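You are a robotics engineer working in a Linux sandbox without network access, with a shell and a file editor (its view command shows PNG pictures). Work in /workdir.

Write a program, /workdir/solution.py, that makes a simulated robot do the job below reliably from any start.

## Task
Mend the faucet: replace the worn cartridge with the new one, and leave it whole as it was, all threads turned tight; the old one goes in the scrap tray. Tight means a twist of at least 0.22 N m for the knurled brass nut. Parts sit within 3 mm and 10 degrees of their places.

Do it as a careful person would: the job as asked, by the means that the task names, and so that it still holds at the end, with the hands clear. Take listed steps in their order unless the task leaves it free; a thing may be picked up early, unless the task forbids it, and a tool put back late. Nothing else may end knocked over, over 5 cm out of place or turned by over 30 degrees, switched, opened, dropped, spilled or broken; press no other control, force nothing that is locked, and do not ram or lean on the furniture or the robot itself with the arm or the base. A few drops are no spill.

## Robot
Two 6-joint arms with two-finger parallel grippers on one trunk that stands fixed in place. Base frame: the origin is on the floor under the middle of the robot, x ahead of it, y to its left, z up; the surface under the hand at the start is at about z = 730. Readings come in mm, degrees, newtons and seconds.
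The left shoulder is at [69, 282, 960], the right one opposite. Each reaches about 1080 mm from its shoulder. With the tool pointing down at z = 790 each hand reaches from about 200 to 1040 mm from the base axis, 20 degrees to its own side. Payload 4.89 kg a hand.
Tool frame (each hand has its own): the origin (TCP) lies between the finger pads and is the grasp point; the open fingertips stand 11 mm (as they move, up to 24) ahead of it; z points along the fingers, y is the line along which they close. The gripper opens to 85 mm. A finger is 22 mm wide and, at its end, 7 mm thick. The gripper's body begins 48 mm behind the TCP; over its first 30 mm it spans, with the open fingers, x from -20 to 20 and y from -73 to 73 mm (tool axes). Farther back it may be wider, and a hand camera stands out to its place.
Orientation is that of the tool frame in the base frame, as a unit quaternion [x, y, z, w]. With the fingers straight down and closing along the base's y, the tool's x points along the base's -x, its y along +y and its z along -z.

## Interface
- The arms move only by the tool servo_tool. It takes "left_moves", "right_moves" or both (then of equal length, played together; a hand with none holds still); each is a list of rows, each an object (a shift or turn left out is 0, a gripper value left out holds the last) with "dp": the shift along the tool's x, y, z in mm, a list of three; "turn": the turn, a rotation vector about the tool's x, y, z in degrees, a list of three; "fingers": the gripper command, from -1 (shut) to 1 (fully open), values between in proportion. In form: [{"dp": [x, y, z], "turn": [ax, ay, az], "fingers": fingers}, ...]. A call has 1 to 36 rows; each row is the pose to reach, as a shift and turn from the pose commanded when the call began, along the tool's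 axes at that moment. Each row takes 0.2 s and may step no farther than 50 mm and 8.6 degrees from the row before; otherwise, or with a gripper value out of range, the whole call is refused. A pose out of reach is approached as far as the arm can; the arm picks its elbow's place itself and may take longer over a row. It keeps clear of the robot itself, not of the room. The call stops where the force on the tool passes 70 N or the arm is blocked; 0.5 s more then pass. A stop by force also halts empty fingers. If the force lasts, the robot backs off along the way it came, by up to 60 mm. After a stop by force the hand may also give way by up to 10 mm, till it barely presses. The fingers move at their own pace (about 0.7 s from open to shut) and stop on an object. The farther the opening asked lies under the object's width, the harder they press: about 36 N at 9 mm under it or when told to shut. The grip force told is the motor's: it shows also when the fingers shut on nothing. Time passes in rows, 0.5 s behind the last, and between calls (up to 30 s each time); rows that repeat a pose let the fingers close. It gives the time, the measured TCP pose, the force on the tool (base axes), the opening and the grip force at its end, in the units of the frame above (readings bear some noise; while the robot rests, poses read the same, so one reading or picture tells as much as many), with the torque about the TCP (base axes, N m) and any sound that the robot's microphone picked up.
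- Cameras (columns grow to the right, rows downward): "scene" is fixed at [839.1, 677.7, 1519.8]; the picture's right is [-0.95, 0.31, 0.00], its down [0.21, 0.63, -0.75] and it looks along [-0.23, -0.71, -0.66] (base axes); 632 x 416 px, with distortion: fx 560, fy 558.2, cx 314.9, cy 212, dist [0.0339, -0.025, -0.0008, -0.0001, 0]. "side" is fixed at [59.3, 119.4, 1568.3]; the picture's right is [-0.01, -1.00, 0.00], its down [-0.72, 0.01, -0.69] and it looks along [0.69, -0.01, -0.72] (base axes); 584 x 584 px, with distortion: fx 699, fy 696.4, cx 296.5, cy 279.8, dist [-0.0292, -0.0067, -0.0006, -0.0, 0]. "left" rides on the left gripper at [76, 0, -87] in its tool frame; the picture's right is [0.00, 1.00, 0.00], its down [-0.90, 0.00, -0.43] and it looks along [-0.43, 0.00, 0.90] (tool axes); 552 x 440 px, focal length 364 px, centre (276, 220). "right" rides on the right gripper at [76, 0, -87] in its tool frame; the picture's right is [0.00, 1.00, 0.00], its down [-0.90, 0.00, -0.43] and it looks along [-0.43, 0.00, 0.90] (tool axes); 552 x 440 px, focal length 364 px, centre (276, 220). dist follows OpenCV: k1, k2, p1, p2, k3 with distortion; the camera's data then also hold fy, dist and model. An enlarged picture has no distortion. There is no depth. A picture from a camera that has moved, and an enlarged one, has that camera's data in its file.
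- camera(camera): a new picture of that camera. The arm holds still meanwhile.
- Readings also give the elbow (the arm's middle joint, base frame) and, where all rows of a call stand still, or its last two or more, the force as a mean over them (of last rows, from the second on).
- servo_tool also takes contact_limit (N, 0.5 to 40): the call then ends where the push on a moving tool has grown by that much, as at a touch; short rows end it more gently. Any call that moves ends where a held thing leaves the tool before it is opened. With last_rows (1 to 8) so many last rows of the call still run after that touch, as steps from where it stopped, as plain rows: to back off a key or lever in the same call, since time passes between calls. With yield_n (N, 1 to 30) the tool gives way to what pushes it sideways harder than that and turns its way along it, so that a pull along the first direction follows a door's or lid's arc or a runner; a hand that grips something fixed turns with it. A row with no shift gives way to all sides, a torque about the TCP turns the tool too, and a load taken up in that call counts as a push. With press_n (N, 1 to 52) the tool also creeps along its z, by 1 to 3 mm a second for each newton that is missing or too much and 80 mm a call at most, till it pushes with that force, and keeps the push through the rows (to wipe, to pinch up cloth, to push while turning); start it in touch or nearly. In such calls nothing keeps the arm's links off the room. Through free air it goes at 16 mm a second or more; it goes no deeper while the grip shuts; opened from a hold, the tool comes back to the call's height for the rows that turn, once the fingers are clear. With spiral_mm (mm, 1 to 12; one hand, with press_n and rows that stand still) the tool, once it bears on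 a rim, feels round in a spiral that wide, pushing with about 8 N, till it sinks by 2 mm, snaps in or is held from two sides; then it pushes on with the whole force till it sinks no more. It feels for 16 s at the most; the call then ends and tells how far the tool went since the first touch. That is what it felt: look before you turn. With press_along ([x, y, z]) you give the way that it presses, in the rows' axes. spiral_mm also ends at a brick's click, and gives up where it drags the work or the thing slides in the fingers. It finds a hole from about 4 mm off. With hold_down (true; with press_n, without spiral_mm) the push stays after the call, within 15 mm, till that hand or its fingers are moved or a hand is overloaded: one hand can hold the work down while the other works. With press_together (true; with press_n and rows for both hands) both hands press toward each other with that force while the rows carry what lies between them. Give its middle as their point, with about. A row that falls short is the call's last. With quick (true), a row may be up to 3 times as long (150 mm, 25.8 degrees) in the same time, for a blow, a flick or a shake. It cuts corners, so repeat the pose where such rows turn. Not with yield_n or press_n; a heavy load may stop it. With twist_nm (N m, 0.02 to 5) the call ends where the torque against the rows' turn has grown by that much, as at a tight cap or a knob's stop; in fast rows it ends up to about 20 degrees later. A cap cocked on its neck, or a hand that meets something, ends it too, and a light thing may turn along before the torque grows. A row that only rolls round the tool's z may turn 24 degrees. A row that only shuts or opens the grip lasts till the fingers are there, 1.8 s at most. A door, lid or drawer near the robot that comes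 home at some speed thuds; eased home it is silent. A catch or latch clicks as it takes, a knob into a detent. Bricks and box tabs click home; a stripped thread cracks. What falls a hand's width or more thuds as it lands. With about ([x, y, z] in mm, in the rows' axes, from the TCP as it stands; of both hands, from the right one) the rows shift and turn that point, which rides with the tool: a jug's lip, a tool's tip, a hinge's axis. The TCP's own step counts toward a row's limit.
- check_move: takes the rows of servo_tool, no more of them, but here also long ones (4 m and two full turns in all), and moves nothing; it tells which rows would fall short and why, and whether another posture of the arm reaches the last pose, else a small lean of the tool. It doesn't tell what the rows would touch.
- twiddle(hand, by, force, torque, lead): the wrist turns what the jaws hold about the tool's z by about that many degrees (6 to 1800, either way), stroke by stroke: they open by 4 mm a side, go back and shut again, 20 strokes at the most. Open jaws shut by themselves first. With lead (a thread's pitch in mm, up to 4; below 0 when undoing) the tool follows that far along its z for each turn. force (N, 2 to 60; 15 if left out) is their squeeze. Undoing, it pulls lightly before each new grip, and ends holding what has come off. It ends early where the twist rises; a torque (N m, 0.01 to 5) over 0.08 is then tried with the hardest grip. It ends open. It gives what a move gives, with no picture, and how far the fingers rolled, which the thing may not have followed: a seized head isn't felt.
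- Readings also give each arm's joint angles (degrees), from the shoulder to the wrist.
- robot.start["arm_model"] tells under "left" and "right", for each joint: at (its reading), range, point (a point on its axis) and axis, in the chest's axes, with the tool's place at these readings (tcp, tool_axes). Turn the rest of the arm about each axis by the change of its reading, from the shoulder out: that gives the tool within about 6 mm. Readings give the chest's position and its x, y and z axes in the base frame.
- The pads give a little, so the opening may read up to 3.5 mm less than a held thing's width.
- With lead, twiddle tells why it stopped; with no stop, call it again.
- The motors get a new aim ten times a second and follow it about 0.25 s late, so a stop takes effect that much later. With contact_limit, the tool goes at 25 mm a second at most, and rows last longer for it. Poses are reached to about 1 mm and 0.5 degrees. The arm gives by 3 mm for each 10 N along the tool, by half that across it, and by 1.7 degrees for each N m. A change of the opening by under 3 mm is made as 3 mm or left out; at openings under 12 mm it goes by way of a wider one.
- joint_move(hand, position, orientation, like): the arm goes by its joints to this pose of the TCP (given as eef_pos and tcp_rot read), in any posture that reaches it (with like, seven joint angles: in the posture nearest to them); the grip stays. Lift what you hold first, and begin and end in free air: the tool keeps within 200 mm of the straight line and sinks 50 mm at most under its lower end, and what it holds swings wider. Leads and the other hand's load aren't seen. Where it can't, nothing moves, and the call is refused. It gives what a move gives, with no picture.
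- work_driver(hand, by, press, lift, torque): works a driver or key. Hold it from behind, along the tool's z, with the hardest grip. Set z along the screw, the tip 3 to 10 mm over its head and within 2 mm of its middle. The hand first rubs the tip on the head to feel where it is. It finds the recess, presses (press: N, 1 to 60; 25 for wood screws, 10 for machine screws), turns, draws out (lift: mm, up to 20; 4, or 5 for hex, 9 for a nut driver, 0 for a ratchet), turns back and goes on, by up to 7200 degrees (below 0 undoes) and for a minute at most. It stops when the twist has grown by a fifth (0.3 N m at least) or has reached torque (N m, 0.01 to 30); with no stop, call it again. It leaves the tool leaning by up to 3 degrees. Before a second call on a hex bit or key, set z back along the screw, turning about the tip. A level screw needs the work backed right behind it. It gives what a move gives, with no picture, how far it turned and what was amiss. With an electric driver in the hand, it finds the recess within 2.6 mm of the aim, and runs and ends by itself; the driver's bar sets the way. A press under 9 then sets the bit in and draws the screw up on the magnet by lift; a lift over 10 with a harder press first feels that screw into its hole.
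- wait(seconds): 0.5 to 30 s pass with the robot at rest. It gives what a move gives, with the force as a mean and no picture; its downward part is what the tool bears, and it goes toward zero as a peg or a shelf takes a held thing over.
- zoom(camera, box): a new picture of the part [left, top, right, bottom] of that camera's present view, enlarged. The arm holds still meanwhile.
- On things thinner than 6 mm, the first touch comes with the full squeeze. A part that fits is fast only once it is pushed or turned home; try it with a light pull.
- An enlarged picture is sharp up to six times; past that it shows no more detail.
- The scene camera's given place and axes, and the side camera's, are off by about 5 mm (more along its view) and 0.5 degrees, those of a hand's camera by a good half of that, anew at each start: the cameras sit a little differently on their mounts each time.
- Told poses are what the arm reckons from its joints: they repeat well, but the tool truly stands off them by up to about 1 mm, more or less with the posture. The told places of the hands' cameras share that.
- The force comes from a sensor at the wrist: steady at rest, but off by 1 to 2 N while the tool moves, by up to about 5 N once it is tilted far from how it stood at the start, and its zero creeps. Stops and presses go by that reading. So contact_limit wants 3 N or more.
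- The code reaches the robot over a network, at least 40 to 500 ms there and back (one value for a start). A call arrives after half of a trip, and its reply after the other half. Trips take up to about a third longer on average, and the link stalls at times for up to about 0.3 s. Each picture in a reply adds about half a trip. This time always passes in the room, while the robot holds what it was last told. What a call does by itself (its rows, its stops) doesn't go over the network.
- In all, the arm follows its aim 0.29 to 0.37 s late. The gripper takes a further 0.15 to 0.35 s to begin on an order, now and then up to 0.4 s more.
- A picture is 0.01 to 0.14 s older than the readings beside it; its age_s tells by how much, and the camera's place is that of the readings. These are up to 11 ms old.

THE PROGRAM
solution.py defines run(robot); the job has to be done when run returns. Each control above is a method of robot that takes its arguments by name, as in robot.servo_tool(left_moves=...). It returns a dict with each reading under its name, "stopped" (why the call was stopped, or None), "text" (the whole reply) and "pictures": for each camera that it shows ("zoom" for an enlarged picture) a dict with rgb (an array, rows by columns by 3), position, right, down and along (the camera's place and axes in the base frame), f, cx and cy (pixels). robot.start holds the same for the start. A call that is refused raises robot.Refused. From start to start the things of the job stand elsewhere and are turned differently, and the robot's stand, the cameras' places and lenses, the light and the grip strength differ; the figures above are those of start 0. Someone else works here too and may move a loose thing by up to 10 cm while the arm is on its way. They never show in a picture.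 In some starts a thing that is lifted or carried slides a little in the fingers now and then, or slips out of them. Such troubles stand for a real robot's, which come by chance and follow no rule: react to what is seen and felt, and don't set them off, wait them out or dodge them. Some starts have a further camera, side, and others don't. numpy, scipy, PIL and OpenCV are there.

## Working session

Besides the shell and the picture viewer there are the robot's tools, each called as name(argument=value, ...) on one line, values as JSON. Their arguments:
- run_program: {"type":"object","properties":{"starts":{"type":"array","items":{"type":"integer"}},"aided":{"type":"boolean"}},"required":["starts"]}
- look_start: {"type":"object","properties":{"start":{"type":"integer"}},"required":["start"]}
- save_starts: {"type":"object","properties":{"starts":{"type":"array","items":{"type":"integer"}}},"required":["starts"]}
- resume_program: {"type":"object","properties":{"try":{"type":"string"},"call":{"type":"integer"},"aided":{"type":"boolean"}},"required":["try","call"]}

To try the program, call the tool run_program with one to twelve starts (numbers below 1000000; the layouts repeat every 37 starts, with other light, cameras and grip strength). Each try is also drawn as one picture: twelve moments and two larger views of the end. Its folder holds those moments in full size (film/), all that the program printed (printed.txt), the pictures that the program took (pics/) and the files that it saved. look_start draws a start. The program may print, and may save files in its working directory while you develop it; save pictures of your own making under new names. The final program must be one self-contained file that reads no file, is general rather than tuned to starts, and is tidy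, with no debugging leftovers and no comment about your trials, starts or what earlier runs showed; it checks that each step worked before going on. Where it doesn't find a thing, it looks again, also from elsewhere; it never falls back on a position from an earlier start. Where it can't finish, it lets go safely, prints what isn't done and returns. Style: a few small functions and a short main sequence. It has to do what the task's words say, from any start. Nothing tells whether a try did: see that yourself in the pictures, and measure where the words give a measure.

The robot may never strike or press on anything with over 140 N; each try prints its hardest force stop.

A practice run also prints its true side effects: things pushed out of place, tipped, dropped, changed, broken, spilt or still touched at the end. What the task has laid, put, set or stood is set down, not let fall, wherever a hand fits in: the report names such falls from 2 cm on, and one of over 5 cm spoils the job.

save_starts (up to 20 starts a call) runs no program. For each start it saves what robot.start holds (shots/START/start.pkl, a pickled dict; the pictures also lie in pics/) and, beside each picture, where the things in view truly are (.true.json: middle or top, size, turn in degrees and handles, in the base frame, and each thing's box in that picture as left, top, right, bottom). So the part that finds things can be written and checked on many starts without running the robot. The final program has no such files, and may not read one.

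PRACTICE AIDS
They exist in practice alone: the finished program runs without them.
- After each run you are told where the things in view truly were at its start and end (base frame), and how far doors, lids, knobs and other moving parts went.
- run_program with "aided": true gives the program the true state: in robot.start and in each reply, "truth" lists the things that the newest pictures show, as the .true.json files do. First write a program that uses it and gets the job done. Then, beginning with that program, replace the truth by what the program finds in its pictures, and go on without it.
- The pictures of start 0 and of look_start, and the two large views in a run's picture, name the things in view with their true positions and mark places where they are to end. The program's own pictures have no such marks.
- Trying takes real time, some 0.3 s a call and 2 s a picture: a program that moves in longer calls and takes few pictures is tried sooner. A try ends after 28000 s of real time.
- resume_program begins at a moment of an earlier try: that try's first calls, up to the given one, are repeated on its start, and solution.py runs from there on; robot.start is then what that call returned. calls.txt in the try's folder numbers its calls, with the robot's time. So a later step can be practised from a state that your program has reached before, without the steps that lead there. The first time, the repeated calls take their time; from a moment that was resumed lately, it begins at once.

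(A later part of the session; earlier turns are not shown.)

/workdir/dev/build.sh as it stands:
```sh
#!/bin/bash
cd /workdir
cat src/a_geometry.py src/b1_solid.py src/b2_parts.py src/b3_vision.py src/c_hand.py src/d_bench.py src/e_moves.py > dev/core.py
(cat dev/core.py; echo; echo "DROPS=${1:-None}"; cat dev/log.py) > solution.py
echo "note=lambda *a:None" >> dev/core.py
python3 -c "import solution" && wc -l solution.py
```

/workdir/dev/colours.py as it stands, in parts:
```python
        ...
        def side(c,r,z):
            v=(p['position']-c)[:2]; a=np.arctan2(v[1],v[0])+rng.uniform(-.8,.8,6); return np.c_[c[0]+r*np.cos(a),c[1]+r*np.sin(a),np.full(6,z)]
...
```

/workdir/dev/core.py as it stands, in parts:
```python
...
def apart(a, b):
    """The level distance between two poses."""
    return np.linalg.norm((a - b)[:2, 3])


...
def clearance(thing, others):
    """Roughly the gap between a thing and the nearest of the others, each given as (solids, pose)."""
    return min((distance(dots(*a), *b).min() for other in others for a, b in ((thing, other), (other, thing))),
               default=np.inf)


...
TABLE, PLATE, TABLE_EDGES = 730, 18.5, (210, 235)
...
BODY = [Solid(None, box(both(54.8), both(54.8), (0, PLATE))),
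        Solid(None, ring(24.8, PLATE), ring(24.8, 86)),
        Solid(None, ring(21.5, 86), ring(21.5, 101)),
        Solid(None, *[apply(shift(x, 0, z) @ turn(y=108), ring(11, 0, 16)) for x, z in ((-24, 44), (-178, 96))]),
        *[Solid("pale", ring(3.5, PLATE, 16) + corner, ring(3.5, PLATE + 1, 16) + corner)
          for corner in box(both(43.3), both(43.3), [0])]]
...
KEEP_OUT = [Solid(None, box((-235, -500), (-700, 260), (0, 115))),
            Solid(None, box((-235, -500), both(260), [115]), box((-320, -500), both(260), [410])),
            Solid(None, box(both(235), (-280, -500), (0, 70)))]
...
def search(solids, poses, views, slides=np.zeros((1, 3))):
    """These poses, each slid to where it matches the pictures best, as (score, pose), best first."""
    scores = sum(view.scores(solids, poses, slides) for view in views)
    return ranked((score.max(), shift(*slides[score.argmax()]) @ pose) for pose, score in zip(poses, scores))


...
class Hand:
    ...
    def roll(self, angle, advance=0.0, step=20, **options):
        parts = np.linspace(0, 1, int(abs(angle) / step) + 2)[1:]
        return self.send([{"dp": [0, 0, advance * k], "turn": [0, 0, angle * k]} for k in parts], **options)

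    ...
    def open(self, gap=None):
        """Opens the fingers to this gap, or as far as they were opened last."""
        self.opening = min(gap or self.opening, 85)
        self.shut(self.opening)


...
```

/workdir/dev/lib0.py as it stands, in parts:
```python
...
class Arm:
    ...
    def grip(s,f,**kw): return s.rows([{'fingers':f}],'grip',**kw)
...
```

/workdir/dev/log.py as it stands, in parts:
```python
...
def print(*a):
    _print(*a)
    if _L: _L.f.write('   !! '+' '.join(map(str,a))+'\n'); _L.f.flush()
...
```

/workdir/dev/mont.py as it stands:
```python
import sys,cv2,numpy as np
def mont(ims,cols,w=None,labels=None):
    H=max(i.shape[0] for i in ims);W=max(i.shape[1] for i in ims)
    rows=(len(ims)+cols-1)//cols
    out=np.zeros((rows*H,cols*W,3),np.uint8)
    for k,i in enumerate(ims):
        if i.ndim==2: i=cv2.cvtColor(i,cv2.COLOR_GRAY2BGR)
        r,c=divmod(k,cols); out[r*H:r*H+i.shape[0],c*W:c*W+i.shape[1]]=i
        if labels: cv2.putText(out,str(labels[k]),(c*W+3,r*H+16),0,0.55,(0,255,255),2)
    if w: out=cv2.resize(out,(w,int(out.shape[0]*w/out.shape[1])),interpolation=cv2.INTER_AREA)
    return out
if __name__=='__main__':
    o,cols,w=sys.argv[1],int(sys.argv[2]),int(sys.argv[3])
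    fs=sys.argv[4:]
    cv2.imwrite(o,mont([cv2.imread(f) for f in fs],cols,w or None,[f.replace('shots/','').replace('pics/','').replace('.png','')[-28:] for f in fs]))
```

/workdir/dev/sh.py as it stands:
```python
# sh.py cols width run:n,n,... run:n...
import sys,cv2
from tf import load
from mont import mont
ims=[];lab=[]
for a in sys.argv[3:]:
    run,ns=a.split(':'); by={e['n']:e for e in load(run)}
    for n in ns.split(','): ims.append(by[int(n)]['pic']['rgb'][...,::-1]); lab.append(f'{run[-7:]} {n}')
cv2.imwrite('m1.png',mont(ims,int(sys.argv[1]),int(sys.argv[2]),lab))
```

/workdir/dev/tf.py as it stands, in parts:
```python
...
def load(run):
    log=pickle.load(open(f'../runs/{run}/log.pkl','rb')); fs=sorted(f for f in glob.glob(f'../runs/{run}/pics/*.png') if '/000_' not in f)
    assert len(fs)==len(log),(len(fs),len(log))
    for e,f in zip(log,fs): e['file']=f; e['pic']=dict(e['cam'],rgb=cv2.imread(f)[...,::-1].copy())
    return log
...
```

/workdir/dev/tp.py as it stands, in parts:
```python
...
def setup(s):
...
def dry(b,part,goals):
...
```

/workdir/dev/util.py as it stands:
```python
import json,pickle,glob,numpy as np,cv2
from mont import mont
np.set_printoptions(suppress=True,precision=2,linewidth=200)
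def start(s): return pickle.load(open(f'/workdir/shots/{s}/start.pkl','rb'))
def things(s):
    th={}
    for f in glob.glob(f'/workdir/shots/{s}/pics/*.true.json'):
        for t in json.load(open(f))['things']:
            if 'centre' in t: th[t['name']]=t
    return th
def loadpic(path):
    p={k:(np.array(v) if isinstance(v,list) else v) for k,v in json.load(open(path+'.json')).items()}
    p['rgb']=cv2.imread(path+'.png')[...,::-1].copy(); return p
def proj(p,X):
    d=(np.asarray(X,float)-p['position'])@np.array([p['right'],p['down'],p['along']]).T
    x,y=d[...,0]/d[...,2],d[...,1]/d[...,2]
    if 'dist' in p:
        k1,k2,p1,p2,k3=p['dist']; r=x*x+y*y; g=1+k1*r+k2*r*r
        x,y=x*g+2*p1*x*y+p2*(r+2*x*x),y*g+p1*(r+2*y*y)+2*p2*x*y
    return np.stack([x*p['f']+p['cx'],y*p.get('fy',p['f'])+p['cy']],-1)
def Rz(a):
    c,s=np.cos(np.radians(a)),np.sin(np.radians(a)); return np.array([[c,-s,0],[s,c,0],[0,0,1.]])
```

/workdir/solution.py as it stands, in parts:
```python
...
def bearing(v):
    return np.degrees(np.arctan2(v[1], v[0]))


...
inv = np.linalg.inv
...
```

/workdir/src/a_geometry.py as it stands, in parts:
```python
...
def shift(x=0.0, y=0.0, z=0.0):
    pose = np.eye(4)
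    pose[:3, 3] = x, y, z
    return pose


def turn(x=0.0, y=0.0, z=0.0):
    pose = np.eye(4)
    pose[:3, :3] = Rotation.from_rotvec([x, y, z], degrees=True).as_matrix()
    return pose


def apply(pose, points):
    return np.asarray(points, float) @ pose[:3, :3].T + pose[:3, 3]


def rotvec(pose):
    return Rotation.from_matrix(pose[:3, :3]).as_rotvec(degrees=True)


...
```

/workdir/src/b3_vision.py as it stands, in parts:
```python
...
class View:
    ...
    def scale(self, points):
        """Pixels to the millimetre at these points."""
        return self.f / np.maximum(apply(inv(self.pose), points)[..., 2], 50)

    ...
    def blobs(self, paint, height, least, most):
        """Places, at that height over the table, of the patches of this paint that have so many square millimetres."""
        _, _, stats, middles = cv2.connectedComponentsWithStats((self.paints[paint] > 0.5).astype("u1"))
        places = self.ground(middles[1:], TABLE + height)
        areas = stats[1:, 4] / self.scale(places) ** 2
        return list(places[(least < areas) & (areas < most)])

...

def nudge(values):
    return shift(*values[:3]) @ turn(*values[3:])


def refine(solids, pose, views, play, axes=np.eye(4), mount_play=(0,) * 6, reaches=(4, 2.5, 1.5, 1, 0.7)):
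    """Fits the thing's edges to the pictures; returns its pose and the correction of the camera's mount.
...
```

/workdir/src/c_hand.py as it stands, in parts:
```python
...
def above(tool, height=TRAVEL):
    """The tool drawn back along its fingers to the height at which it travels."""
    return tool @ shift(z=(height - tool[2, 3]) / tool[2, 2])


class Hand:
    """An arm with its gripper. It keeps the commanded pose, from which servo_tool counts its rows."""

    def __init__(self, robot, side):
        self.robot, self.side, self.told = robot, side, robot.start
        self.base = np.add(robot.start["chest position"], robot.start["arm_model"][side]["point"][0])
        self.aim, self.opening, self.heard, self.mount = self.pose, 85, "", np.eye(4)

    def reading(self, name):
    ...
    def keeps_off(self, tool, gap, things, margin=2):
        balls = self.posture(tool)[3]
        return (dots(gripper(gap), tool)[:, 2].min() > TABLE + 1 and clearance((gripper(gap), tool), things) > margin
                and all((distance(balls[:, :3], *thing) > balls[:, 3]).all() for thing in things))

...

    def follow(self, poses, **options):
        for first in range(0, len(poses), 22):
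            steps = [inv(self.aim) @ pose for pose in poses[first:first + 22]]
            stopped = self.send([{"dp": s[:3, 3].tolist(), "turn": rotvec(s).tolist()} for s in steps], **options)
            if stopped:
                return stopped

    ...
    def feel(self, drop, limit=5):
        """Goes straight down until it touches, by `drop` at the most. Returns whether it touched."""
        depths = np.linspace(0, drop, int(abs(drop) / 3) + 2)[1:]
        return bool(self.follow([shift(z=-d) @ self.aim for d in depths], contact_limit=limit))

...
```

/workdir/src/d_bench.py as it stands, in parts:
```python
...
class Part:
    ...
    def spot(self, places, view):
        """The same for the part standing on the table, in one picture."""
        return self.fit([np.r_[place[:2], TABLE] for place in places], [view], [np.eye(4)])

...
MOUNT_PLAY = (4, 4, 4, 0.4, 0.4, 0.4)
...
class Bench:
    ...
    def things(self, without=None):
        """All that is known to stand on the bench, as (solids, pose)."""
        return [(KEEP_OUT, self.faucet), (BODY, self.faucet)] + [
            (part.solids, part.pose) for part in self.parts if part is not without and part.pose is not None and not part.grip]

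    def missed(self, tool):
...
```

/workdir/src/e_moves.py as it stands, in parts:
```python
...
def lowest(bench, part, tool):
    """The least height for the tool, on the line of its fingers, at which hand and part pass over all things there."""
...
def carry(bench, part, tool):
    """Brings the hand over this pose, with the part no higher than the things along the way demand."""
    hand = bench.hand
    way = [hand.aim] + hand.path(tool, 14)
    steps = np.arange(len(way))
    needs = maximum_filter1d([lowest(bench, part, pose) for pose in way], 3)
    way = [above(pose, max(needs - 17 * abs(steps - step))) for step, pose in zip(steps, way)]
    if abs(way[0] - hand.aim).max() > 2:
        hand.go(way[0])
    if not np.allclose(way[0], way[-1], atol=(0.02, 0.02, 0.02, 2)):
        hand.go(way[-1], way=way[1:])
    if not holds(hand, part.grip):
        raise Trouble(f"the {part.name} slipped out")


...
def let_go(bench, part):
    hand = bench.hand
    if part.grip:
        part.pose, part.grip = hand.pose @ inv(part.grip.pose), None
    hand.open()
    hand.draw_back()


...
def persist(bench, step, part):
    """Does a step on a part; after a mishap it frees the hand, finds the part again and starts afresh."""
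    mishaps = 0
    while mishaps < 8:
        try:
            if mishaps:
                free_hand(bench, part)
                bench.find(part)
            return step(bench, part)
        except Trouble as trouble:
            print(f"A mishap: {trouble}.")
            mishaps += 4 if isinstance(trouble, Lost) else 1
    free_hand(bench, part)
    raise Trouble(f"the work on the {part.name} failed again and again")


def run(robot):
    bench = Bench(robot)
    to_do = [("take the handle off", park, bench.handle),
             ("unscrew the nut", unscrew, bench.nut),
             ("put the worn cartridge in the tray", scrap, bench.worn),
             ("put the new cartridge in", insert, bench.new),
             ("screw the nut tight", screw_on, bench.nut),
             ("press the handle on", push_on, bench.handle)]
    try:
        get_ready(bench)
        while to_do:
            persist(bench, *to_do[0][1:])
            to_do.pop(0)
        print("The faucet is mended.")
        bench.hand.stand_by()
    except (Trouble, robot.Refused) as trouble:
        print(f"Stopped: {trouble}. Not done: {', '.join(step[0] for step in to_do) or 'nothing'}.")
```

```bash
cd /workdir; dev/build.sh >/dev/null; cp old/solution_v4_final.py solution.py; cd dev; cat > tu.py <<'E'
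from tp import *
for s in map(int,sys.argv[1:]):
    b=setup(s); loc=lambda p:(inv(b.faucet)@p)[:2,3].round()
    out=[s,b.hand.side[0],'F',b.faucet[:2,3].round(),round(bearing(b.faucet[:,0])),'new',loc(b.new.pose),'tray',loc(b.tray.pose)]
    for part in (b.handle,b.nut): dry(b,part,partial(free_spots,b,part,[0])); out+=[part.name,loc(part.pose),round(bearing(loc(part.pose))%360)]
    print(*out,flush=True)
E
python3 tu.py $(seq 0 35)
```

```text
0 l F [686. 106.] 135 new [122.  -7.] tray [ 37. 170.] handle [  37. -135.] 285 nut [-143.  -82.] 210
1 l F [710.  40.] 90 new [-65. -89.] tray [-53. 154.] handle [  70. -121.] 300 nut [125.   0.] 0
2 l F [410. 510.] -180 new [ 143. -147.] tray [ 35. 123.] handle [  38. -125.] 287 nut [-143.  -82.] 210
3 l F [615.  35.] 135 new [ -81. -181.] tray [-86. 142.] handle [  37. -135.] 285 nut [-143.  -83.] 210
4 l F [810.  40.] 90 new [ -28. -163.] tray [  3. 159.] handle [-93.  92.] 135 nut [125.   0.] 0
5 r F [760. -10.] 90 new [ -75. -143.] tray [  50. -137.] handle [ 38. 125.] 73 nut [126.  72.] 30
6 l F [510. 510.] -180 new [  88. -149.] tray [-69. 152.] handle [  38. -125.] 287 nut [-143.  -82.] 210
7 l F [792.   0.] 135 new [ -60. -206.] tray [-75. 161.] handle [  69. -131.] 298 nut [ 73. 126.] 60
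8 l F [615.  35.] 135 new [ 113. -204.] tray [ 61. 139.] handle [  37. -135.] 285 nut [-143.  -83.] 210
9 l F [757. -35.] 135 new [   1. -214.] tray [-76. 172.] handle [  37. -135.] 285 nut [ 73. 126.] 60
10 r F [721. -71.] 135 new [  95. -101.] tray [100.  97.] handle [  37. -135.] 285 nut [-126.   72.] 150
11 l F [686.  35.] 135 new [-38. -99.] tray [ 33. 182.] handle [  79. -169.] 295 nut [-126.  -73.] 210
12 r F [ 610. -510.] 90 new [ 112. -102.] tray [ 49. 146.] handle [  38. -125.] 287 nut [-143.  -83.] 210
13 r F [792.   0.] 135 new [ 35. -76.] tray [-55. 119.] handle [ 99. 152.] 57 nut [121.  32.] 15
14 l F [660.  90.] 90 new [ -30. -175.] tray [-84. 133.] handle [  70. -121.] 300 nut [-143.  -83.] 210
15 l F [721.  71.] 135 new [ -43. -146.] tray [ 52. 156.] handle [  69. -131.] 298 nut [-126.   72.] 150
16 r F [686. -35.] 135 new [ 16. -89.] tray [ 10. 146.] handle [-106.  -92.] 221 nut [-126.   72.] 150
17 l F [544.  35.] 135 new [-122.  -92.] tray [ 45. 138.] handle [  37. -135.] 285 nut [-126.   72.] 150
18 l F [792.   0.] 135 new [-103. -125.] tray [-47. 165.] handle [  37. -135.] 285 nut [125.   0.] 0
19 r F [ 757. -106.] 135 new [-152.  -87.] tray [-30. 142.] handle [  37. -115.] 288 nut [125.   0.] 0
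20 r F [ 610. -510.] 90 new [ 59. 113.] tray [-56. 129.] handle [  38. -125.] 287 nut [-143.  -83.] 210
21 l F [810.  40.] 90 new [  39. -135.] tray [ 26. 166.] handle [-93.  92.] 135 nut [125.   0.] 0
22 l F [757.  35.] 135 new [-38. -79.] tray [ 80. 142.] handle [  69. -111.] 302 nut [-72. 126.] 120
23 r F [757. -35.] 135 new [-122.  -74.] tray [  50. -137.] handle [-89.  82.] 137 nut [  0. 125.] 90
24 l F [651.  71.] 135 new [122. -82.] tray [-92. 158.] handle [  37. -135.] 285 nut [-143.  -82.] 210
25 l F [660. -10.] 90 new [ 155. -106.] tray [  50. -137.] handle [-93.  92.] 135 nut [-126.  -72.] 210
26 l F [615.  35.] 135 new [-141. -149.] tray [ 55. 171.] handle [  37. -135.] 285 nut [-108.  -62.] 210
27 l F [660.  90.] 90 new [  75. -185.] tray [ 50. 173.] handle [  38. -125.] 287 nut [-143.  -83.] 210
28 l F [686.  35.] 135 new [  19. -228.] tray [-99. 150.] handle [  37. -135.] 285 nut [-126.  -73.] 210
29 l F [651.  71.] 135 new [  -1. -110.] tray [ -2. 175.] handle [-106.  -92.] 221 nut [ -49. -184.] 255
30 l F [686. 106.] 135 new [   7. -167.] tray [ 61. 151.] handle [ -46. -152.] 253 nut [-126.   73.] 150
31 l F [544.  35.] 135 new [ -57. -190.] tray [-78. 146.] handle [  37. -135.] 285 nut [-143.  -82.] 210
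32 r F [610. -60.] 90 new [ -9. -75.] tray [ 46. 137.] handle [ -45. -143.] 253 nut [  38. -140.] 285
33 l F [686.  35.] 135 new [ -52. -107.] tray [-105.  110.] handle [ 59. -94.] 302 nut [ 32. 121.] 75
34 r F [ 560. -460.] 90 new [-96. -76.] tray [-99. 161.] handle [  38. -125.] 287 nut [125.   0.] 0
35 l F [757. -35.] 135 new [ -57. -184.] tray [ -3. 147.] handle [  69. -131.] 298 nut [125.   0.] 0
```

```bash
cd /workdir; python3 dev/drops.py '01[7-9]*' '02[02]*' | grep -v == | sed 's/\] .*/]/' | awk '{z=$0; sub(/.* z/,"",z)} {print}' | python3 -c "
import sys,re
for l in sys.stdin:
    m=re.search(r'(sab|REAL) \S+ at \((\S+), (\S+)\) z(\d+): \[(\w+) true \((\S+), (\S+)\) z(\S+) t(\d+)',l)
    if m and int(m.group(4))>125: g=m.groups(); print(g[4],g[0],g[1],g[2],'z',g[3],'->',g[5],g[6],'z',g[7],'t',g[8], 'dist',round(((int(g[1])-int(g[5]))**2+(int(g[2])-int(g[6]))**2)**.5))
" | sort
```

```text
handle REAL 123 -184 z 170 -> 136 -98 z 18 t 172 dist 87
handle REAL 14 -48 z 181 -> -47 -327 z 49 t 111 dist 286
handle REAL 21 -63 z 165 -> -20 -85 z 28 t 0 dist 47
handle REAL 30 -96 z 181 -> 23 -80 z 28 t 0 dist 17
handle REAL 37 -135 z 176 -> 1 -121 z 28 t 0 dist 39
handle REAL 38 -125 z 182 -> 159 -240 z 18 t 90 dist 167
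handle REAL 46 -104 z 182 -> 192 -97 z 15 t 176 dist 146
handle sab 0 0 z 182 -> -110 -295 z 22 t 137 dist 315
handle sab 0 0 z 182 -> -66 -136 z 28 t 0 dist 151
handle sab 0 0 z 194 -> 58 -222 z 28 t 0 dist 229
handle sab 144 33 z 183 -> 680 366 z -712 t 172 dist 631
handle sab 25 81 z 182 -> -440 189 z -712 t 172 dist 477
handle sab 27 -100 z 182 -> -1 -239 z 18 t 172 dist 142
handle sab 28 -30 z 182 -> 32 -202 z 18 t 172 dist 172
handle sab 30 -96 z 182 -> -30 -221 z 16 t 31 dist 139
handle sab 33 -104 z 182 -> 12 -143 z 18 t 90 dist 44
handle sab 36 4 z 182 -> 83 -104 z 18 t 172 dist 118
handle sab 37 -115 z 182 -> -62 -210 z 18 t 90 dist 137
handle sab 69 9 z 182 -> 595 -33 z -712 t 90 dist 528
handle sab 72 12 z 182 -> 263 190 z -712 t 90 dist 261
handle sab 89 -16 z 182 -> 76 -185 z 18 t 90 dist 169
new REAL 104 0 z 197 -> 183 -67 z 16 t 90 dist 104
new REAL 11 -144 z 150 -> -1 -165 z 35 t 0 dist 24
new REAL 60 -3 z 195 -> 105 -75 z 16 t 90 dist 85
new sab -1 -88 z 162 -> 23 -144 z 19 t 90 dist 61
new sab 0 0 z 195 -> -39 -52 z 38 t 90 dist 65
new sab 0 0 z 195 -> -6 17 z 118 t 64 dist 18
new sab 0 0 z 196 -> 54 -2 z 54 t 0 dist 54
new sab 0 0 z 197 -> 1 19 z 118 t 64 dist 19
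new sab 1 0 z 195 -> -141 -141 z 17 t 90 dist 200
new sab 5 -4 z 195 -> 117 -192 z 16 t 90 dist 219
new sab 84 36 z 147 -> 120 -18 z 16 t 90 dist 65
new sab 96 -89 z 195 -> 101 -96 z 35 t 0 dist 9
nut REAL -124 75 z 178 -> -129 94 z 14 t 0 dist 20
nut sab -117 -67 z 142 -> -125 -93 z 27 t 90 dist 27
nut sab -16 -9 z 184 -> -6 -3 z 128 t 41 dist 12
nut sab -68 -115 z 169 -> -78 -138 z 14 t 0 dist 25
nut sab -8 5 z 184 -> -193 106 z 14 t 180 dist 211
nut sab 0 -1 z 184 -> 844 -184 z -716 t 180 dist 864
nut sab 0 -85 z 174 -> -3 -114 z 14 t 0 dist 29
nut sab 0 81 z 184 -> -2 163 z 14 t 180 dist 82
nut sab 112 0 z 184 -> 3 1 z 111 t 16 dist 109
nut sab 13 0 z 185 -> 107 -8 z 27 t 90 dist 94
nut sab 21 -78 z 185 -> 56 -66 z 24 t 25 dist 37
nut sab 74 0 z 184 -> 10 -1 z 127 t 36 dist 64
worn REAL -54 -73 z 139 -> -51 -83 z 35 t 0 dist 10
worn REAL -78 -2 z 135 -> -99 -91 z 17 t 90 dist 91
worn sab -29 65 z 196 -> -92 2 z 17 t 90 dist 89
worn sab 46 147 z 196 -> 57 184 z 22 t 90 dist 39
worn sab 54 172 z 136 -> 53 166 z 39 t 0 dist 6
worn sab 56 33 z 195 -> -4 -15 z 118 t 66 dist 77
worn sab 59 139 z 196 -> 22 152 z 23 t 90 dist 39
```

```bash
cd /workdir/dev; cat > fall.py <<'E'
# own rough model: where does a part end up that falls during a carry?
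import mujoco,numpy as np,sys
from scipy.spatial.transform import Rotation as Ro
PARTS={'handle':'<geom type="cylinder" size=".024 .0188" pos="0 0 .0188" mass=".13"/><geom type="box" size=".0415 .0095 .0045" pos="-.06 0 .0394" euler="0 15 0" mass=".04"/>',
 'nut':'<geom type="cylinder" size=".027 .014" pos="0 0 .014" mass=".1"/>',
 'new':'<geom type="cylinder" size=".0175 .018" pos="0 0 .018" mass=".04"/><geom type="cylinder" size=".012 .006" pos="0 0 .042" mass=".006"/><geom type="box" size=".0045 .0045 .0105" pos="0 0 .0585" mass=".004"/><geom type="box" size=".002 .0035 .0125" pos=".0185 0 .0225" mass=".001"/>'}
def model(part,tc=.004,dr=1,mu=.6):
    top={'handle':'<geom type="cylinder" size=".027 .014" pos="0 0 .101"/><geom type="cylinder" size=".012 .006" pos="0 0 .118"/><geom type="box" size=".0045 .0045 .0105" pos="0 0 .1345"/>',
     'nut':'<geom type="cylinder" size=".0175 .018" pos="0 0 .094"/><geom type="cylinder" size=".012 .006" pos="0 0 .118"/><geom type="box" size=".0045 .0045 .0105" pos="0 0 .1345"/>','new':''}[part]
    return mujoco.MjModel.from_xml_string(f'''<mujoco><option timestep=".002" cone="elliptic" integrator="implicitfast"><flag multiccd="enable"/></option><default><geom solref="{tc} {dr}" friction="{mu} .005 .0001" condim="3"/></default><worldbody>
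<geom type="box" size=".35 .6 .05" pos="-.14 -.365 -.05"/><geom type="box" size=".0548 .0548 .00925" pos="0 0 .00925"/><geom type="cylinder" size=".0248 .043" pos="0 0 .043"/><geom type="cylinder" size=".0215 .0505" pos="0 0 .0505"/>{top}
<geom type="capsule" size=".011" fromto="-.024 0 .044 -.178 0 .096"/><geom type="box" size=".1 .48 .0575" pos="-.335 -.22 .0575"/>
<body><freejoint/>{PARTS[part]}</body></worldbody></mujoco>''')
def drop(m,p,v,yaw,rng,spin=2.):
    d=mujoco.MjData(m); d.qpos[:3]=np.array(p)/1e3; d.qpos[3:]=np.roll((Ro.from_euler('z',yaw,degrees=True)*Ro.from_rotvec([rng.normal(0,.02),rng.normal(0,.08),0])).as_quat(),1)
    d.qvel[:3]=np.array(v)/1e3+rng.normal(0,.02,3); d.qvel[3:]=rng.normal(0,1,3)*(.3*spin,spin,.2*spin)
    for k in range(40):
        mujoco.mj_step(m,d,50); c=d.xipos[1]*1e3
        if c[2]<-30: return 'off',c
        if c[1]<-270 and -125<c[0]<165: return 'brk',c
        if k>4 and abs(d.qvel).max()<.02: break
    up=d.xmat[1][8]>.98
    return ('far' if c[0]<-190 or c[1]<-270 else 'up' if up else 'ok'),c
if __name__=='__main__':
  rng=np.random.default_rng(0)
  for tc,dr in((.02,1),(.004,1),(.004,.5),(.01,.5),(.01,.3)):
    for part in PARTS:
        m=model(part,tc,dr); R=[drop(m,(35,-110,160),(0,-100,0),0,rng) for _ in range(100)]; D=np.array([np.hypot(c[0]-35,c[1]+110) for _,c in R])
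        print(tc,dr,part,np.percentile(D,[25,50,75,90]).round(),{k:sum(r[0]==k for r in R) for k in('up','ok','far','brk','off')})
E
python3 fall.py
```

```text
0.02 1 handle [31. 35. 41. 50.] {'up': 23, 'ok': 77, 'far': 0, 'brk': 0, 'off': 0}
0.02 1 nut [18. 22. 24. 25.] {'up': 99, 'ok': 0, 'far': 0, 'brk': 1, 'off': 0}
0.02 1 new [18. 23. 41. 68.] {'up': 61, 'ok': 39, 'far': 0, 'brk': 0, 'off': 0}
0.004 1 handle [ 41.  58.  75. 111.] {'up': 3, 'ok': 96, 'far': 0, 'brk': 1, 'off': 0}
0.004 1 nut [15. 21. 30. 46.] {'up': 98, 'ok': 1, 'far': 0, 'brk': 0, 'off': 1}
0.004 1 new [37. 54. 68. 91.] {'up': 8, 'ok': 92, 'far': 0, 'brk': 0, 'off': 0}
0.004 0.5 handle [ 62. 104. 175. 221.] {'up': 9, 'ok': 73, 'far': 2, 'brk': 15, 'off': 1}
0.004 0.5 nut [ 45. 140. 237. 299.] {'up': 33, 'ok': 29, 'far': 11, 'brk': 7, 'off': 20}
0.004 0.5 new [ 60. 128. 231. 304.] {'up': 3, 'ok': 65, 'far': 3, 'brk': 8, 'off': 21}
0.01 0.5 handle [ 51.  68.  87. 126.] {'up': 3, 'ok': 97, 'far': 0, 'brk': 0, 'off': 0}
0.01 0.5 nut [19. 24. 32. 44.] {'up': 95, 'ok': 5, 'far': 0, 'brk': 0, 'off': 0}
0.01 0.5 new [39. 55. 69. 93.] {'up': 12, 'ok': 87, 'far': 0, 'brk': 1, 'off': 0}
0.01 0.3 handle [ 66.  98. 124. 160.] {'up': 8, 'ok': 86, 'far': 1, 'brk': 5, 'off': 0}
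0.01 0.3 nut [ 30.  57.  86. 122.] {'up': 62, 'ok': 36, 'far': 0, 'brk': 1, 'off': 1}
0.01 0.3 new [ 58.  87. 116. 186.] {'up': 10, 'ok': 84, 'far': 0, 'brk': 2, 'off': 4}
```

```bash
cd /workdir/dev; cat > fall2.py <<'E'
from fall import *
part=sys.argv[1]; rng=np.random.default_rng(0); M=[model(part,*a) for a in((.004,1),(.01,.5),(.01,.3),(.004,.7))]
top={'handle':163,'nut':163,'new':119}[part]; r0={'handle':58,'nut':60,'new':66}[part]
for th in (0,45,90,120,150,210,240,270,300,330):
    u=np.array([np.cos(np.radians(th)),np.sin(np.radians(th))]); out=[]
    for name,slope,r1,low in(('now',1.2,r0,60),('steep',8,r0-8,35)):
        pts=[(15,top),(r1,top),(r1+(top-low)/slope,low),(150,low)]; seg=np.diff(pts,axis=0); L=np.linalg.norm(seg,axis=1); res=[]
        for k in range(600):
            i=rng.choice(3,p=L/L.sum()); r,z=pts[i]+rng.random()*seg[i]; v=seg[i]/L[i]*90*rng.choice([-1,1])
            res.append(drop(M[k%4],(*(r*u),z),(*(v[0]*u),v[1]),0,rng)[0])
        c={k:res.count(k)/6 for k in('up','far','brk','off')}; out.append(f"{name} up{c['up']:.0f} far{c['far']:.1f} brk{c['brk']:.1f} off{c['off']:.1f} L{L.sum():.0f} risk={(c['off']+c['brk']+.25*c['far'])*L.sum()/200:.1f}")
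    print(part,th,' | '.join(out),flush=True)
E
(python3 fall2.py handle > f1.txt &  python3 fall2.py nut > f2.txt; python3 fall2.py new > f3.txt; wait); cat f1.txt f2.txt f3.txt
```

```text
handle 0 now up18 far0.0 brk0.0 off5.8 L183 risk=5.3 | steep up9 far1.0 brk5.2 off46.3 L248 risk=64.2
handle 45 now up9 far0.0 brk0.0 off7.5 L183 risk=6.9 | steep up14 far0.0 brk0.0 off3.2 L248 risk=3.9
handle 90 now up6 far0.0 brk0.0 off4.8 L183 risk=4.4 | steep up7 far0.3 brk0.0 off2.2 L248 risk=2.8
handle 120 now up4 far1.0 brk0.0 off7.5 L183 risk=7.1 | steep up8 far0.3 brk0.0 off2.7 L248 risk=3.4
handle 150 now up12 far1.0 brk0.0 off2.0 L183 risk=2.1 | steep up7 far1.7 brk0.0 off4.8 L248 risk=6.5
handle 210 now up11 far1.2 brk0.8 off0.0 L183 risk=1.0 | steep up8 far2.3 brk0.5 off0.0 L248 risk=1.3
handle 240 now up6 far0.8 brk0.5 off0.0 L183 risk=0.6 | steep up8 far0.7 brk0.7 off0.0 L248 risk=1.0
handle 270 now up6 far0.3 brk1.3 off0.0 L183 risk=1.3 | steep up6 far0.7 brk0.2 off0.0 L248 risk=0.4
handle 300 now up6 far0.2 brk1.7 off0.0 L183 risk=1.6 | steep up10 far0.2 brk2.0 off0.0 L248 risk=2.5
handle 330 now up16 far0.0 brk0.3 off2.8 L183 risk=2.9 | steep up20 far0.0 brk0.5 off1.2 L248 risk=2.1
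nut 0 now up59 far0.7 brk0.8 off13.2 L183 risk=13.0 | steep up38 far0.0 brk0.8 off12.5 L248 risk=16.5
nut 45 now up47 far0.5 brk1.0 off19.8 L183 risk=19.2 | steep up44 far0.8 brk0.0 off14.5 L248 risk=18.2
nut 90 now up60 far1.5 brk0.3 off18.0 L183 risk=17.1 | steep up34 far2.0 brk0.0 off17.3 L248 risk=22.1
nut 120 now up52 far2.3 brk0.0 off20.3 L183 risk=19.2 | steep up37 far4.0 brk0.0 off8.8 L248 risk=12.2
nut 150 now up52 far5.2 brk0.3 off25.0 L183 risk=24.4 | steep up28 far5.0 brk0.3 off34.2 L248 risk=44.3
nut 210 now up51 far11.8 brk15.7 off2.8 L183 risk=19.7 | steep up30 far9.5 brk20.0 off5.7 L248 risk=34.8
nut 240 now up49 far6.2 brk9.0 off2.7 L183 risk=12.1 | steep up34 far4.8 brk5.7 off2.2 L248 risk=11.2
nut 270 now up57 far2.7 brk12.3 off4.5 L183 risk=16.0 | steep up33 far4.0 brk8.0 off2.7 L248 risk=14.5
nut 300 now up53 far1.7 brk9.3 off7.2 L183 risk=15.5 | steep up31 far3.0 brk6.3 off8.0 L248 risk=18.7
nut 330 now up52 far0.3 brk1.8 off18.7 L183 risk=18.9 | steep up30 far0.2 brk1.5 off14.7 L248 risk=20.1
new 0 now up16 far0.0 brk0.5 off9.7 L163 risk=8.3 | steep up26 far0.0 brk0.2 off5.2 L209 risk=5.6
new 45 now up11 far1.0 brk0.0 off10.0 L163 risk=8.3 | steep up20 far0.0 brk0.0 off6.3 L209 risk=6.6
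new 90 now up16 far0.8 brk0.0 off10.0 L163 risk=8.3 | steep up21 far0.2 brk0.0 off6.7 L209 risk=7.0
new 120 now up16 far0.7 brk0.0 off8.5 L163 risk=7.0 | steep up24 far0.3 brk0.0 off4.7 L209 risk=5.0
new 150 now up20 far2.5 brk0.0 off7.7 L163 risk=6.7 | steep up21 far1.8 brk0.0 off7.3 L209 risk=8.1
new 210 now up17 far4.2 brk2.3 off1.3 L163 risk=3.8 | steep up19 far2.5 brk2.8 off0.0 L209 risk=3.6
new 240 now up14 far0.3 brk4.0 off1.7 L163 risk=4.7 | steep up18 far0.2 brk2.7 off1.0 L209 risk=3.9
new 270 now up16 far0.7 brk2.8 off1.2 L163 risk=3.4 | steep up21 far1.2 brk3.2 off0.8 L209 risk=4.5
new 300 now up16 far1.3 brk3.0 off1.7 L163 risk=4.1 | steep up19 far0.7 brk3.7 off0.5 L209 risk=4.5
new 330 now up16 far0.2 brk1.0 off6.3 L163 risk=6.0 | steep up16 far0.0 brk0.5 off6.2 L209 risk=7.0
```

```bash
cd /workdir/dev; python3 - <<'E'
import glob,json,numpy as np,collections
rows=collections.defaultdict(list)
for d in sorted(glob.glob('/workdir/shots/*')):
    T=[]
    for f in glob.glob(d+'/pics/*.true.json'):
        j=json.load(open(f)); T+=j if isinstance(j,list) else j.get('things',[])
    N=[t for t in T if t['name']=='knurled brass nut']
    if not N: continue
    a=np.radians(N[0]['yaw']-90); R=np.array([[np.cos(a),np.sin(a)],[-np.sin(a),np.cos(a)]]); seen=set()
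    for t in T:
        if 'centre' in t and t['name'] not in('new cartridge','knurled brass nut','faucet handle','scrap tray','worn cartridge'):
            p=R@(np.array(t['centre'][:2])-N[0]['centre'][:2]); k=(t['name'],*(np.round(p/12)*12).astype(int))
            if k not in seen and np.hypot(*p)<620: seen.add(k); rows[k].append((p.round(),t.get('size'),t['centre'][2],(t['yaw']-N[0]['yaw'])%360))
for k,v in sorted(rows.items(),key=lambda kv:(-kv[0][2],kv[0][1])): print(k[0],len(v),*v[0])
E
```

```text
Traceback (most recent call last):
  File "<stdin>", line 13, in <module>
KeyError: 'yaw'
```

```bash
cd /workdir/dev; python3 sh.py 4 450 020_start20:18,20,22,24,212,214,216,218 2>&1 | tail -1; grep PIC ../runs/020_start20/trace.txt | cut -c1-40 | awk '{printf "%s:%s ",$1,$4}' | head -c 1800
```

```text
KeyError: 18
1:picture<spot_faucet<get_ready 2:picture<spot_faucet<get_ready 3:picture<choose_hand<get_ready 11:picture<measure_faucet<get_read 13:picture<measure_faucet<get_read 15:picture<measure_faucet<get_read 17:picture<measure_faucet<get_read 19:picture<look<survey<get_ready 21:picture<look<survey<get_ready 23:picture<look<survey<get_ready 25:picture<look<survey<get_ready 27:picture<look<examine<sightings 30:picture<look<examine<sightings 32:picture<look<examine<sightings 35:picture<look<examine<sightings 39:picture<confirm<take<move_asid 49:picture<glance<set_down<move_a 50:picture<measure<set_down<move_ 55:picture<confirm<keep_track<set 90:picture<glance<set_down<park<u 91:picture<measure<set_down<park< 96:picture<confirm<keep_track<set 101:picture<confirm<take<fetch<sc 111:picture<glance<set_down<scrap 112:picture<measure<set_down<scra 117:picture<confirm<keep_track<se 118:picture<confirm<keep_track<sc 122:picture<confirm<take<fetch<pu 129:picture<measure<put_on_faucet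 136:picture<confirm<check_seat<in 141:picture<confirm<take<fetch<pu 148:picture<measure<put_on_faucet 190:picture<confirm<check_seat<sc 195:picture<confirm<take<fetch<pu 207:picture<look<examine<sighting 210:picture<look<examine<sighting 212:picture<look<survey<leads<sig 214:picture<look<survey<leads<sig 216:picture<look<survey<leads<sig 218:picture<look<survey<leads<sig 220:picture<look<examine<sighting 223:picture<look<examine<sighting 225:picture<look<examine<sighting 228:picture<look<examine<sighting 230:picture<look<examine<sighting 233:picture<look<examine<sighting 235:picture<look<examine<sighting 238:picture<look<examine<sighting 240:picture<look<examine<sighting 243:picture<look<examine<sighting 245:picture<look<examine<sighting 248:picture<look<examine<sighting 250:picture<look<examine<sighting 253:
```

```bash
cd /workdir/dev; python3 sh.py 4 450 020_start20:19,21,23,25,212,214,216,218; python3 - <<'E'
import glob,json,numpy as np,collections
rows=collections.defaultdict(list)
for d in sorted(glob.glob('/workdir/shots/*')):
    T=[]
    for f in glob.glob(d+'/pics/*.true.json'):
        j=json.load(open(f)); T+=j if isinstance(j,list) else j.get('things',[])
    N=[t for t in T if t['name']=='knurled brass nut']
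    if not N: continue
    a=np.radians(N[0]['yaw']-90); R=np.array([[np.cos(a),np.sin(a)],[-np.sin(a),np.cos(a)]]); seen=set()
    for t in T:
        if 'centre' in t and t['name'] not in('new cartridge','knurled brass nut','faucet handle','scrap tray','worn cartridge'):
            p=R@(np.array(t['centre'][:2])-N[0]['centre'][:2]); k=(t['name'],*(np.round(p/25)*25).astype(int))
            if k not in seen and np.hypot(*p)<620: seen.add(k); rows[k].append((p.round(),t.get('size'),t['centre'][2],(t.get('yaw',0)-N[0]['yaw'])%360))
for k,v in sorted(rows.items(),key=lambda kv:(-kv[0][2],kv[0][1])): print(k[0],len(v),*v[0])
E
```

```text
battery charger 3 [-570.   80.] [170.0, 110.0, 52.0] 826.0 270.0
faucet leaflet 3 [-322.   16.] [420.0, 155.0, 283.0] 987.0 0.0
faucet leaflet 25 [-324.    0.] [420.0, 155.0, 283.0] 987.0 0.0
faucet leaflet 2 [-325.  -28.] [420.0, 155.0, 283.0] 987.0 0.0
faucet leaflet 1 [-325.  -39.] [420.0, 155.0, 283.0] 987.0 359.0
spare battery catch 2 [-520.  -80.] None 830.0 180.0
red breaker 4 [ -90. -305.] [25.0, 76.0, 69.0] 764.0 358.0
blue breaker 13 [  21. -305.] [25.0, 76.0, 69.0] 764.0 0.0
blue breaker 19 [ 130. -305.] [25.0, 76.0, 69.0] 764.0 2.0
blue breaker 2 [ -90. -356.] [25.0, 76.0, 69.0] 764.0 1.0
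red breaker 5 [  20. -362.] [25.0, 76.0, 69.0] 764.0 0.0
white breaker 10 [ 130. -362.] [25.0, 76.0, 69.0] 764.0 359.0
white breaker 1 [ 129. -363.] [25.0, 76.0, 69.0] 764.0 359.0
wide green breaker 1 [ -90. -415.] [50.0, 76.0, 69.0] 764.0 359.0
white breaker 3 [  20. -420.] [25.0, 76.0, 69.0] 764.0 2.0
red breaker 6 [ 130. -420.] [25.0, 76.0, 69.0] 764.0 358.0
long brass ground bar 1 [ 100. -540.] [100.0, 14.0, 24.0] 742.0 0.0
```

View /workdir/dev/m1.png

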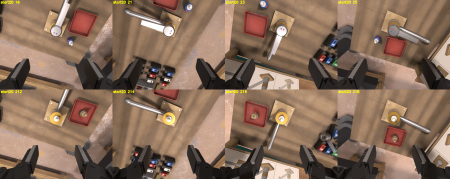

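```bash
cd /workdir/dev; python3 sh.py 2 1400 020_start20:21,23,214,216
```

```text
(no output)
```

View /workdir/dev/m1.png

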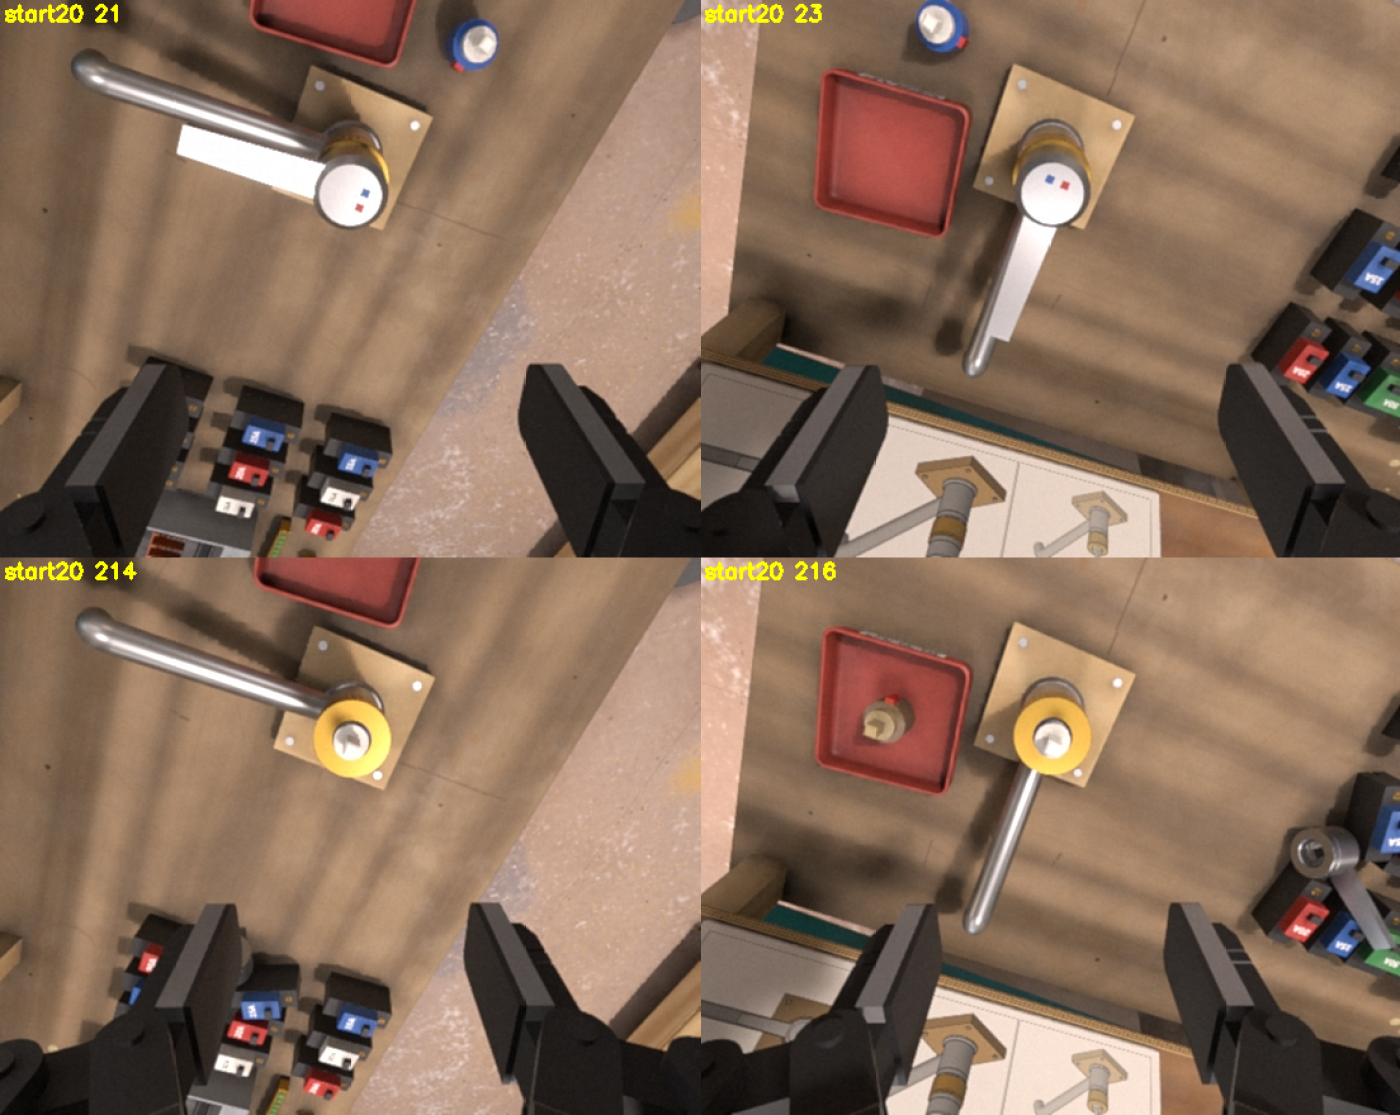

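```bash
cd /workdir; python3 - <<'E'
def edit(p,*pairs):
    s=open(p).read()
    for a,b in pairs:
        assert s.count(a)==1,(p,a); s=s.replace(a,b)
    open(p,'w').write(s)
edit('src/b3_vision.py',('''def nudge(values):
    return shift(*values[:3]) @ turn(*values[3:])


''',''))
edit('src/a_geometry.py',('''def apply(pose, points):''','''def nudge(values):
    return shift(*values[:3]) @ turn(*values[3:])


def apply(pose, points):'''))
edit('src/c_hand.py',('''class Hand:''','''def between(start, end):
    """Poses that lead from start to end, each within one row of servo_tool from the last."""
    step = np.r_[(inv(start) @ end)[:3, 3], rotvec(inv(start) @ end)]
    count = int(max(np.linalg.norm(step[:3]) / 48, np.linalg.norm(step[3:]) / 8)) + 1
    return [start @ nudge(step * (k + 1) / count) for k in range(count)]


class Hand:'''),
('''    def follow(self, poses, **options):
''','''    def follow(self, way, **options):
        poses = [pose for start, end in zip([self.aim] + way, way) for pose in between(start, end)]
'''))
edit('src/e_moves.py',
('''    steps = np.arange(len(way))
    needs = maximum_filter1d([lowest(bench, part, pose) for pose in way], 3)
    way = [above(pose, max(needs - 17 * abs(steps - step))) for step, pose in zip(steps, way)]
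''','''    needs = maximum_filter1d([lowest(bench, part, pose) for pose in way], 3)
    way = [above(pose, max(needs - 17 * abs(np.arange(len(way)) - k))) for k, pose in enumerate(way)]
'''),
('''        except Trouble as trouble:
            print(f"A mishap''','''        except (Trouble, bench.robot.Refused) as trouble:
            print(f"A mishap'''),
('''def run(robot):''','''def give_up(bench):
    """Lowers whatever is still held till it touches, and lets go of it."""
    for part in bench.parts:
        if part.grip:
            bench.hand.feel(bench.hand.aim[2, 3] - TABLE)
            let_go(bench, part)


def run(robot):'''),
('''or 'nothing'}.")
''','''or 'nothing'}.")
        give_up(bench)
'''))
E
python3 dev/final.py /tmp/fin.py; awk 'length>122 {print FILENAME":"FNR": "length": "$0}' src/*.py | grep -v "note("
```

```text
unused local scores score
unused local scores score
unused local scores score
unused local scores score
1319 lines; over 125: [332, 638, 691, 705, 905]
src/b3_vision.py:114: 126:         """Places with edges that are due neither to known things nor to what an earlier picture shows, as (amount, place)."""
src/b3_vision.py:164: 123:             / max(view.scale(pose[:3, 3]) * reach / 3, 0.6) for view, (points, pixels, normals, met) in zip(views, pairs)])
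src/c_hand.py:84: 123:         count = int(1.5 * max(np.linalg.norm(change[:3]) / step, (np.linalg.norm(change[3:6]) + abs(change[6])) / 7.8)) + 1
src/d_bench.py:78: 127:         """The same for any way that it may lie: first its usual rests, and if they half fit, propped ones with these spins."""
src/d_bench.py:131: 127:             (part.solids, part.pose) for part in self.parts if part is not without and part.pose is not None and not part.grip]
src/d_bench.py:145: 135:                 hand.mount = hand.mount @ refine(BODY, self.faucet, views, (0,) * 7, mount_play=MOUNT_PLAY, reaches=(9, 6, 4, 2, 1))[1]
src/d_bench.py:180: 124:         """Where the part may be: where it was last, at patches of its paint, where the bench has changed, on the faucet."""
src/d_bench.py:295: 123:         score, pose = part.spot([blob for blob in view.blobs(*part.mark) if apart(shift(*blob), bench.faucet) < 300], view)
src/e_moves.py:9: 126:     """Whether the open hand can go in to this grip on the part at this pose. At a seat only the main hand may, from above."""
src/e_moves.py:35: 124:     """Places on the bare table round the faucet; first those with room, well within reach and far from the table's edge."""
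src/e_moves.py:113: 124:         if clearance((part.solids, pose @ offset), things) > 17 and bench.hand.keeps_off(pose, part.grip.width, things, 10):
```

```bash
cd /workdir; python3 - <<'E'
def edit(p,*pairs):
    s=open(p).read()
    for a,b in pairs:
        assert s.count(a)==1,(p,a); s=s.replace(a,b)
    open(p,'w').write(s)
edit('src/b3_vision.py',
('''"""Places with edges that are due neither to known things nor to what an earlier picture shows, as (amount, place)."""''',
 '''"""Places with edges that neither the known things nor an earlier picture explain, as (amount, place)."""'''),
('''            / max(view.scale(pose[:3, 3]) * reach / 3, 0.6) for view, (points, pixels, normals, met) in zip(views, pairs)])''',
 '''            / max(view.scale(pose[:3, 3]) * reach / 3, 0.6)
            for view, (points, pixels, normals, met) in zip(views, pairs)])'''))
edit('src/c_hand.py',
('''        count = int(1.5 * max(np.linalg.norm(change[:3]) / step, (np.linalg.norm(change[3:6]) + abs(change[6])) / 7.8)) + 1
''','''        length, angle = np.linalg.norm(change[:3]), np.linalg.norm(change[3:6]) + abs(change[6])
        count = int(1.5 * max(length / step, angle / 7.8)) + 1
'''))
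edit('src/d_bench.py',
('''"""The same for any way that it may lie: first its usual rests, and if they half fit, propped ones with these spins."""''',
 '''"""The same for any way that it may lie: its usual rests and, if they half fit, propped ones at these spins."""'''),
('''        return [(KEEP_OUT, self.faucet), (BODY, self.faucet)] + [
            (part.solids, part.pose) for part in self.parts if part is not without and part.pose is not None and not part.grip]
''','''        standing = [part for part in self.parts if part is not without and part.pose is not None and not part.grip]
        return [(KEEP_OUT, self.faucet), (BODY, self.faucet)] + [(part.solids, part.pose) for part in standing]
'''),
('''                hand.mount = hand.mount @ refine(BODY, self.faucet, views, (0,) * 7, mount_play=MOUNT_PLAY, reaches=(9, 6, 4, 2, 1))[1]
''','''                _, fine = refine(BODY, self.faucet, views, (0,) * 7, mount_play=MOUNT_PLAY, reaches=(9, 6, 4, 2, 1))
                hand.mount = hand.mount @ fine
'''),
('''"""Where the part may be: where it was last, at patches of its paint, where the bench has changed, on the faucet."""''',
 '''"""Where the part may be: its last place, patches of its paint, changes on the bench, the faucet."""'''),
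('''        score, pose = part.spot([blob for blob in view.blobs(*part.mark) if apart(shift(*blob), bench.faucet) < 300], view)
''','''        near = [blob for blob in view.blobs(*part.mark) if apart(shift(*blob), bench.faucet) < 300]
        score, pose = part.spot(near, view)
'''))
edit('src/e_moves.py',
('''"""Whether the open hand can go in to this grip on the part at this pose. At a seat only the main hand may, from above."""''',
 '''"""Whether the open hand gets to this grip on the part at this pose; at a seat only the main one, from above."""'''),
('''"""Places on the bare table round the faucet; first those with room, well within reach and far from the table's edge."""''',
 '''"""Places on the bare table round the faucet; first the roomy ones, well within reach and far from its edge."""'''),
('''        if clearance((part.solids, pose @ offset), things) > 17 and bench.hand.keeps_off(pose, part.grip.width, things, 10):
''','''        if (clearance((part.solids, pose @ offset), things) > 17
                and bench.hand.keeps_off(pose, part.grip.width, things, 10)):
'''))
E
awk 'length>120 {print FILENAME":"FNR": "length": "$0}' src/*.py | grep -v "note("
```

```text
src/d_bench.py:56: 122:         return best((likeness(self.solids, fit, views), fit) for fit in (pose, refine(self.solids, spun, views, play)[0]))
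src/d_bench.py:59: 122:         """The best match to the pictures of the part in one of these rests near one of these points: (likeness, pose)."""
src/d_bench.py:79: 121:         result = self.fit(points, views, [rest for angle in self.lies for rest in self.rests(angle, [0])], self.size / 3)
src/d_bench.py:170: 121:             tool = next((tool for tool in tools if hand.reaches(tool) and hand.keeps_off(tool, 85, self.things())), None)
src/d_bench.py:189: 121:             if apart(shift(*place), self.faucet) < 420 and all(apart(shift(*place), shift(*old)) > 25 for old in places):
src/d_bench.py:261: 122:         slides = [shift(z=z) for z in range(0, 21, 5)] + [shift(x, 0, 3) for x in both(5)] + [turn(y=a) for a in both(12)]
src/d_bench.py:312: 122:     """Measures the faucet from four sides, which also tells how the camera sits on the hand; returns whether it could."""
src/e_moves.py:52: 121:     """Poses at these tilts on the bare table, clear of all else, from which the part can be taken on towards upright."""
src/e_moves.py:59: 122:                   for hold in part.holds if not hold.makeshift and lean(rest_for(part, hold, better) @ hold.pose) < limit]
src/e_moves.py:88: 122:         gaps = [clearance((part.solids, shift(*move * k) @ shift(z=2) @ part.pose), things) for k in np.linspace(0, 1, 6)]
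```

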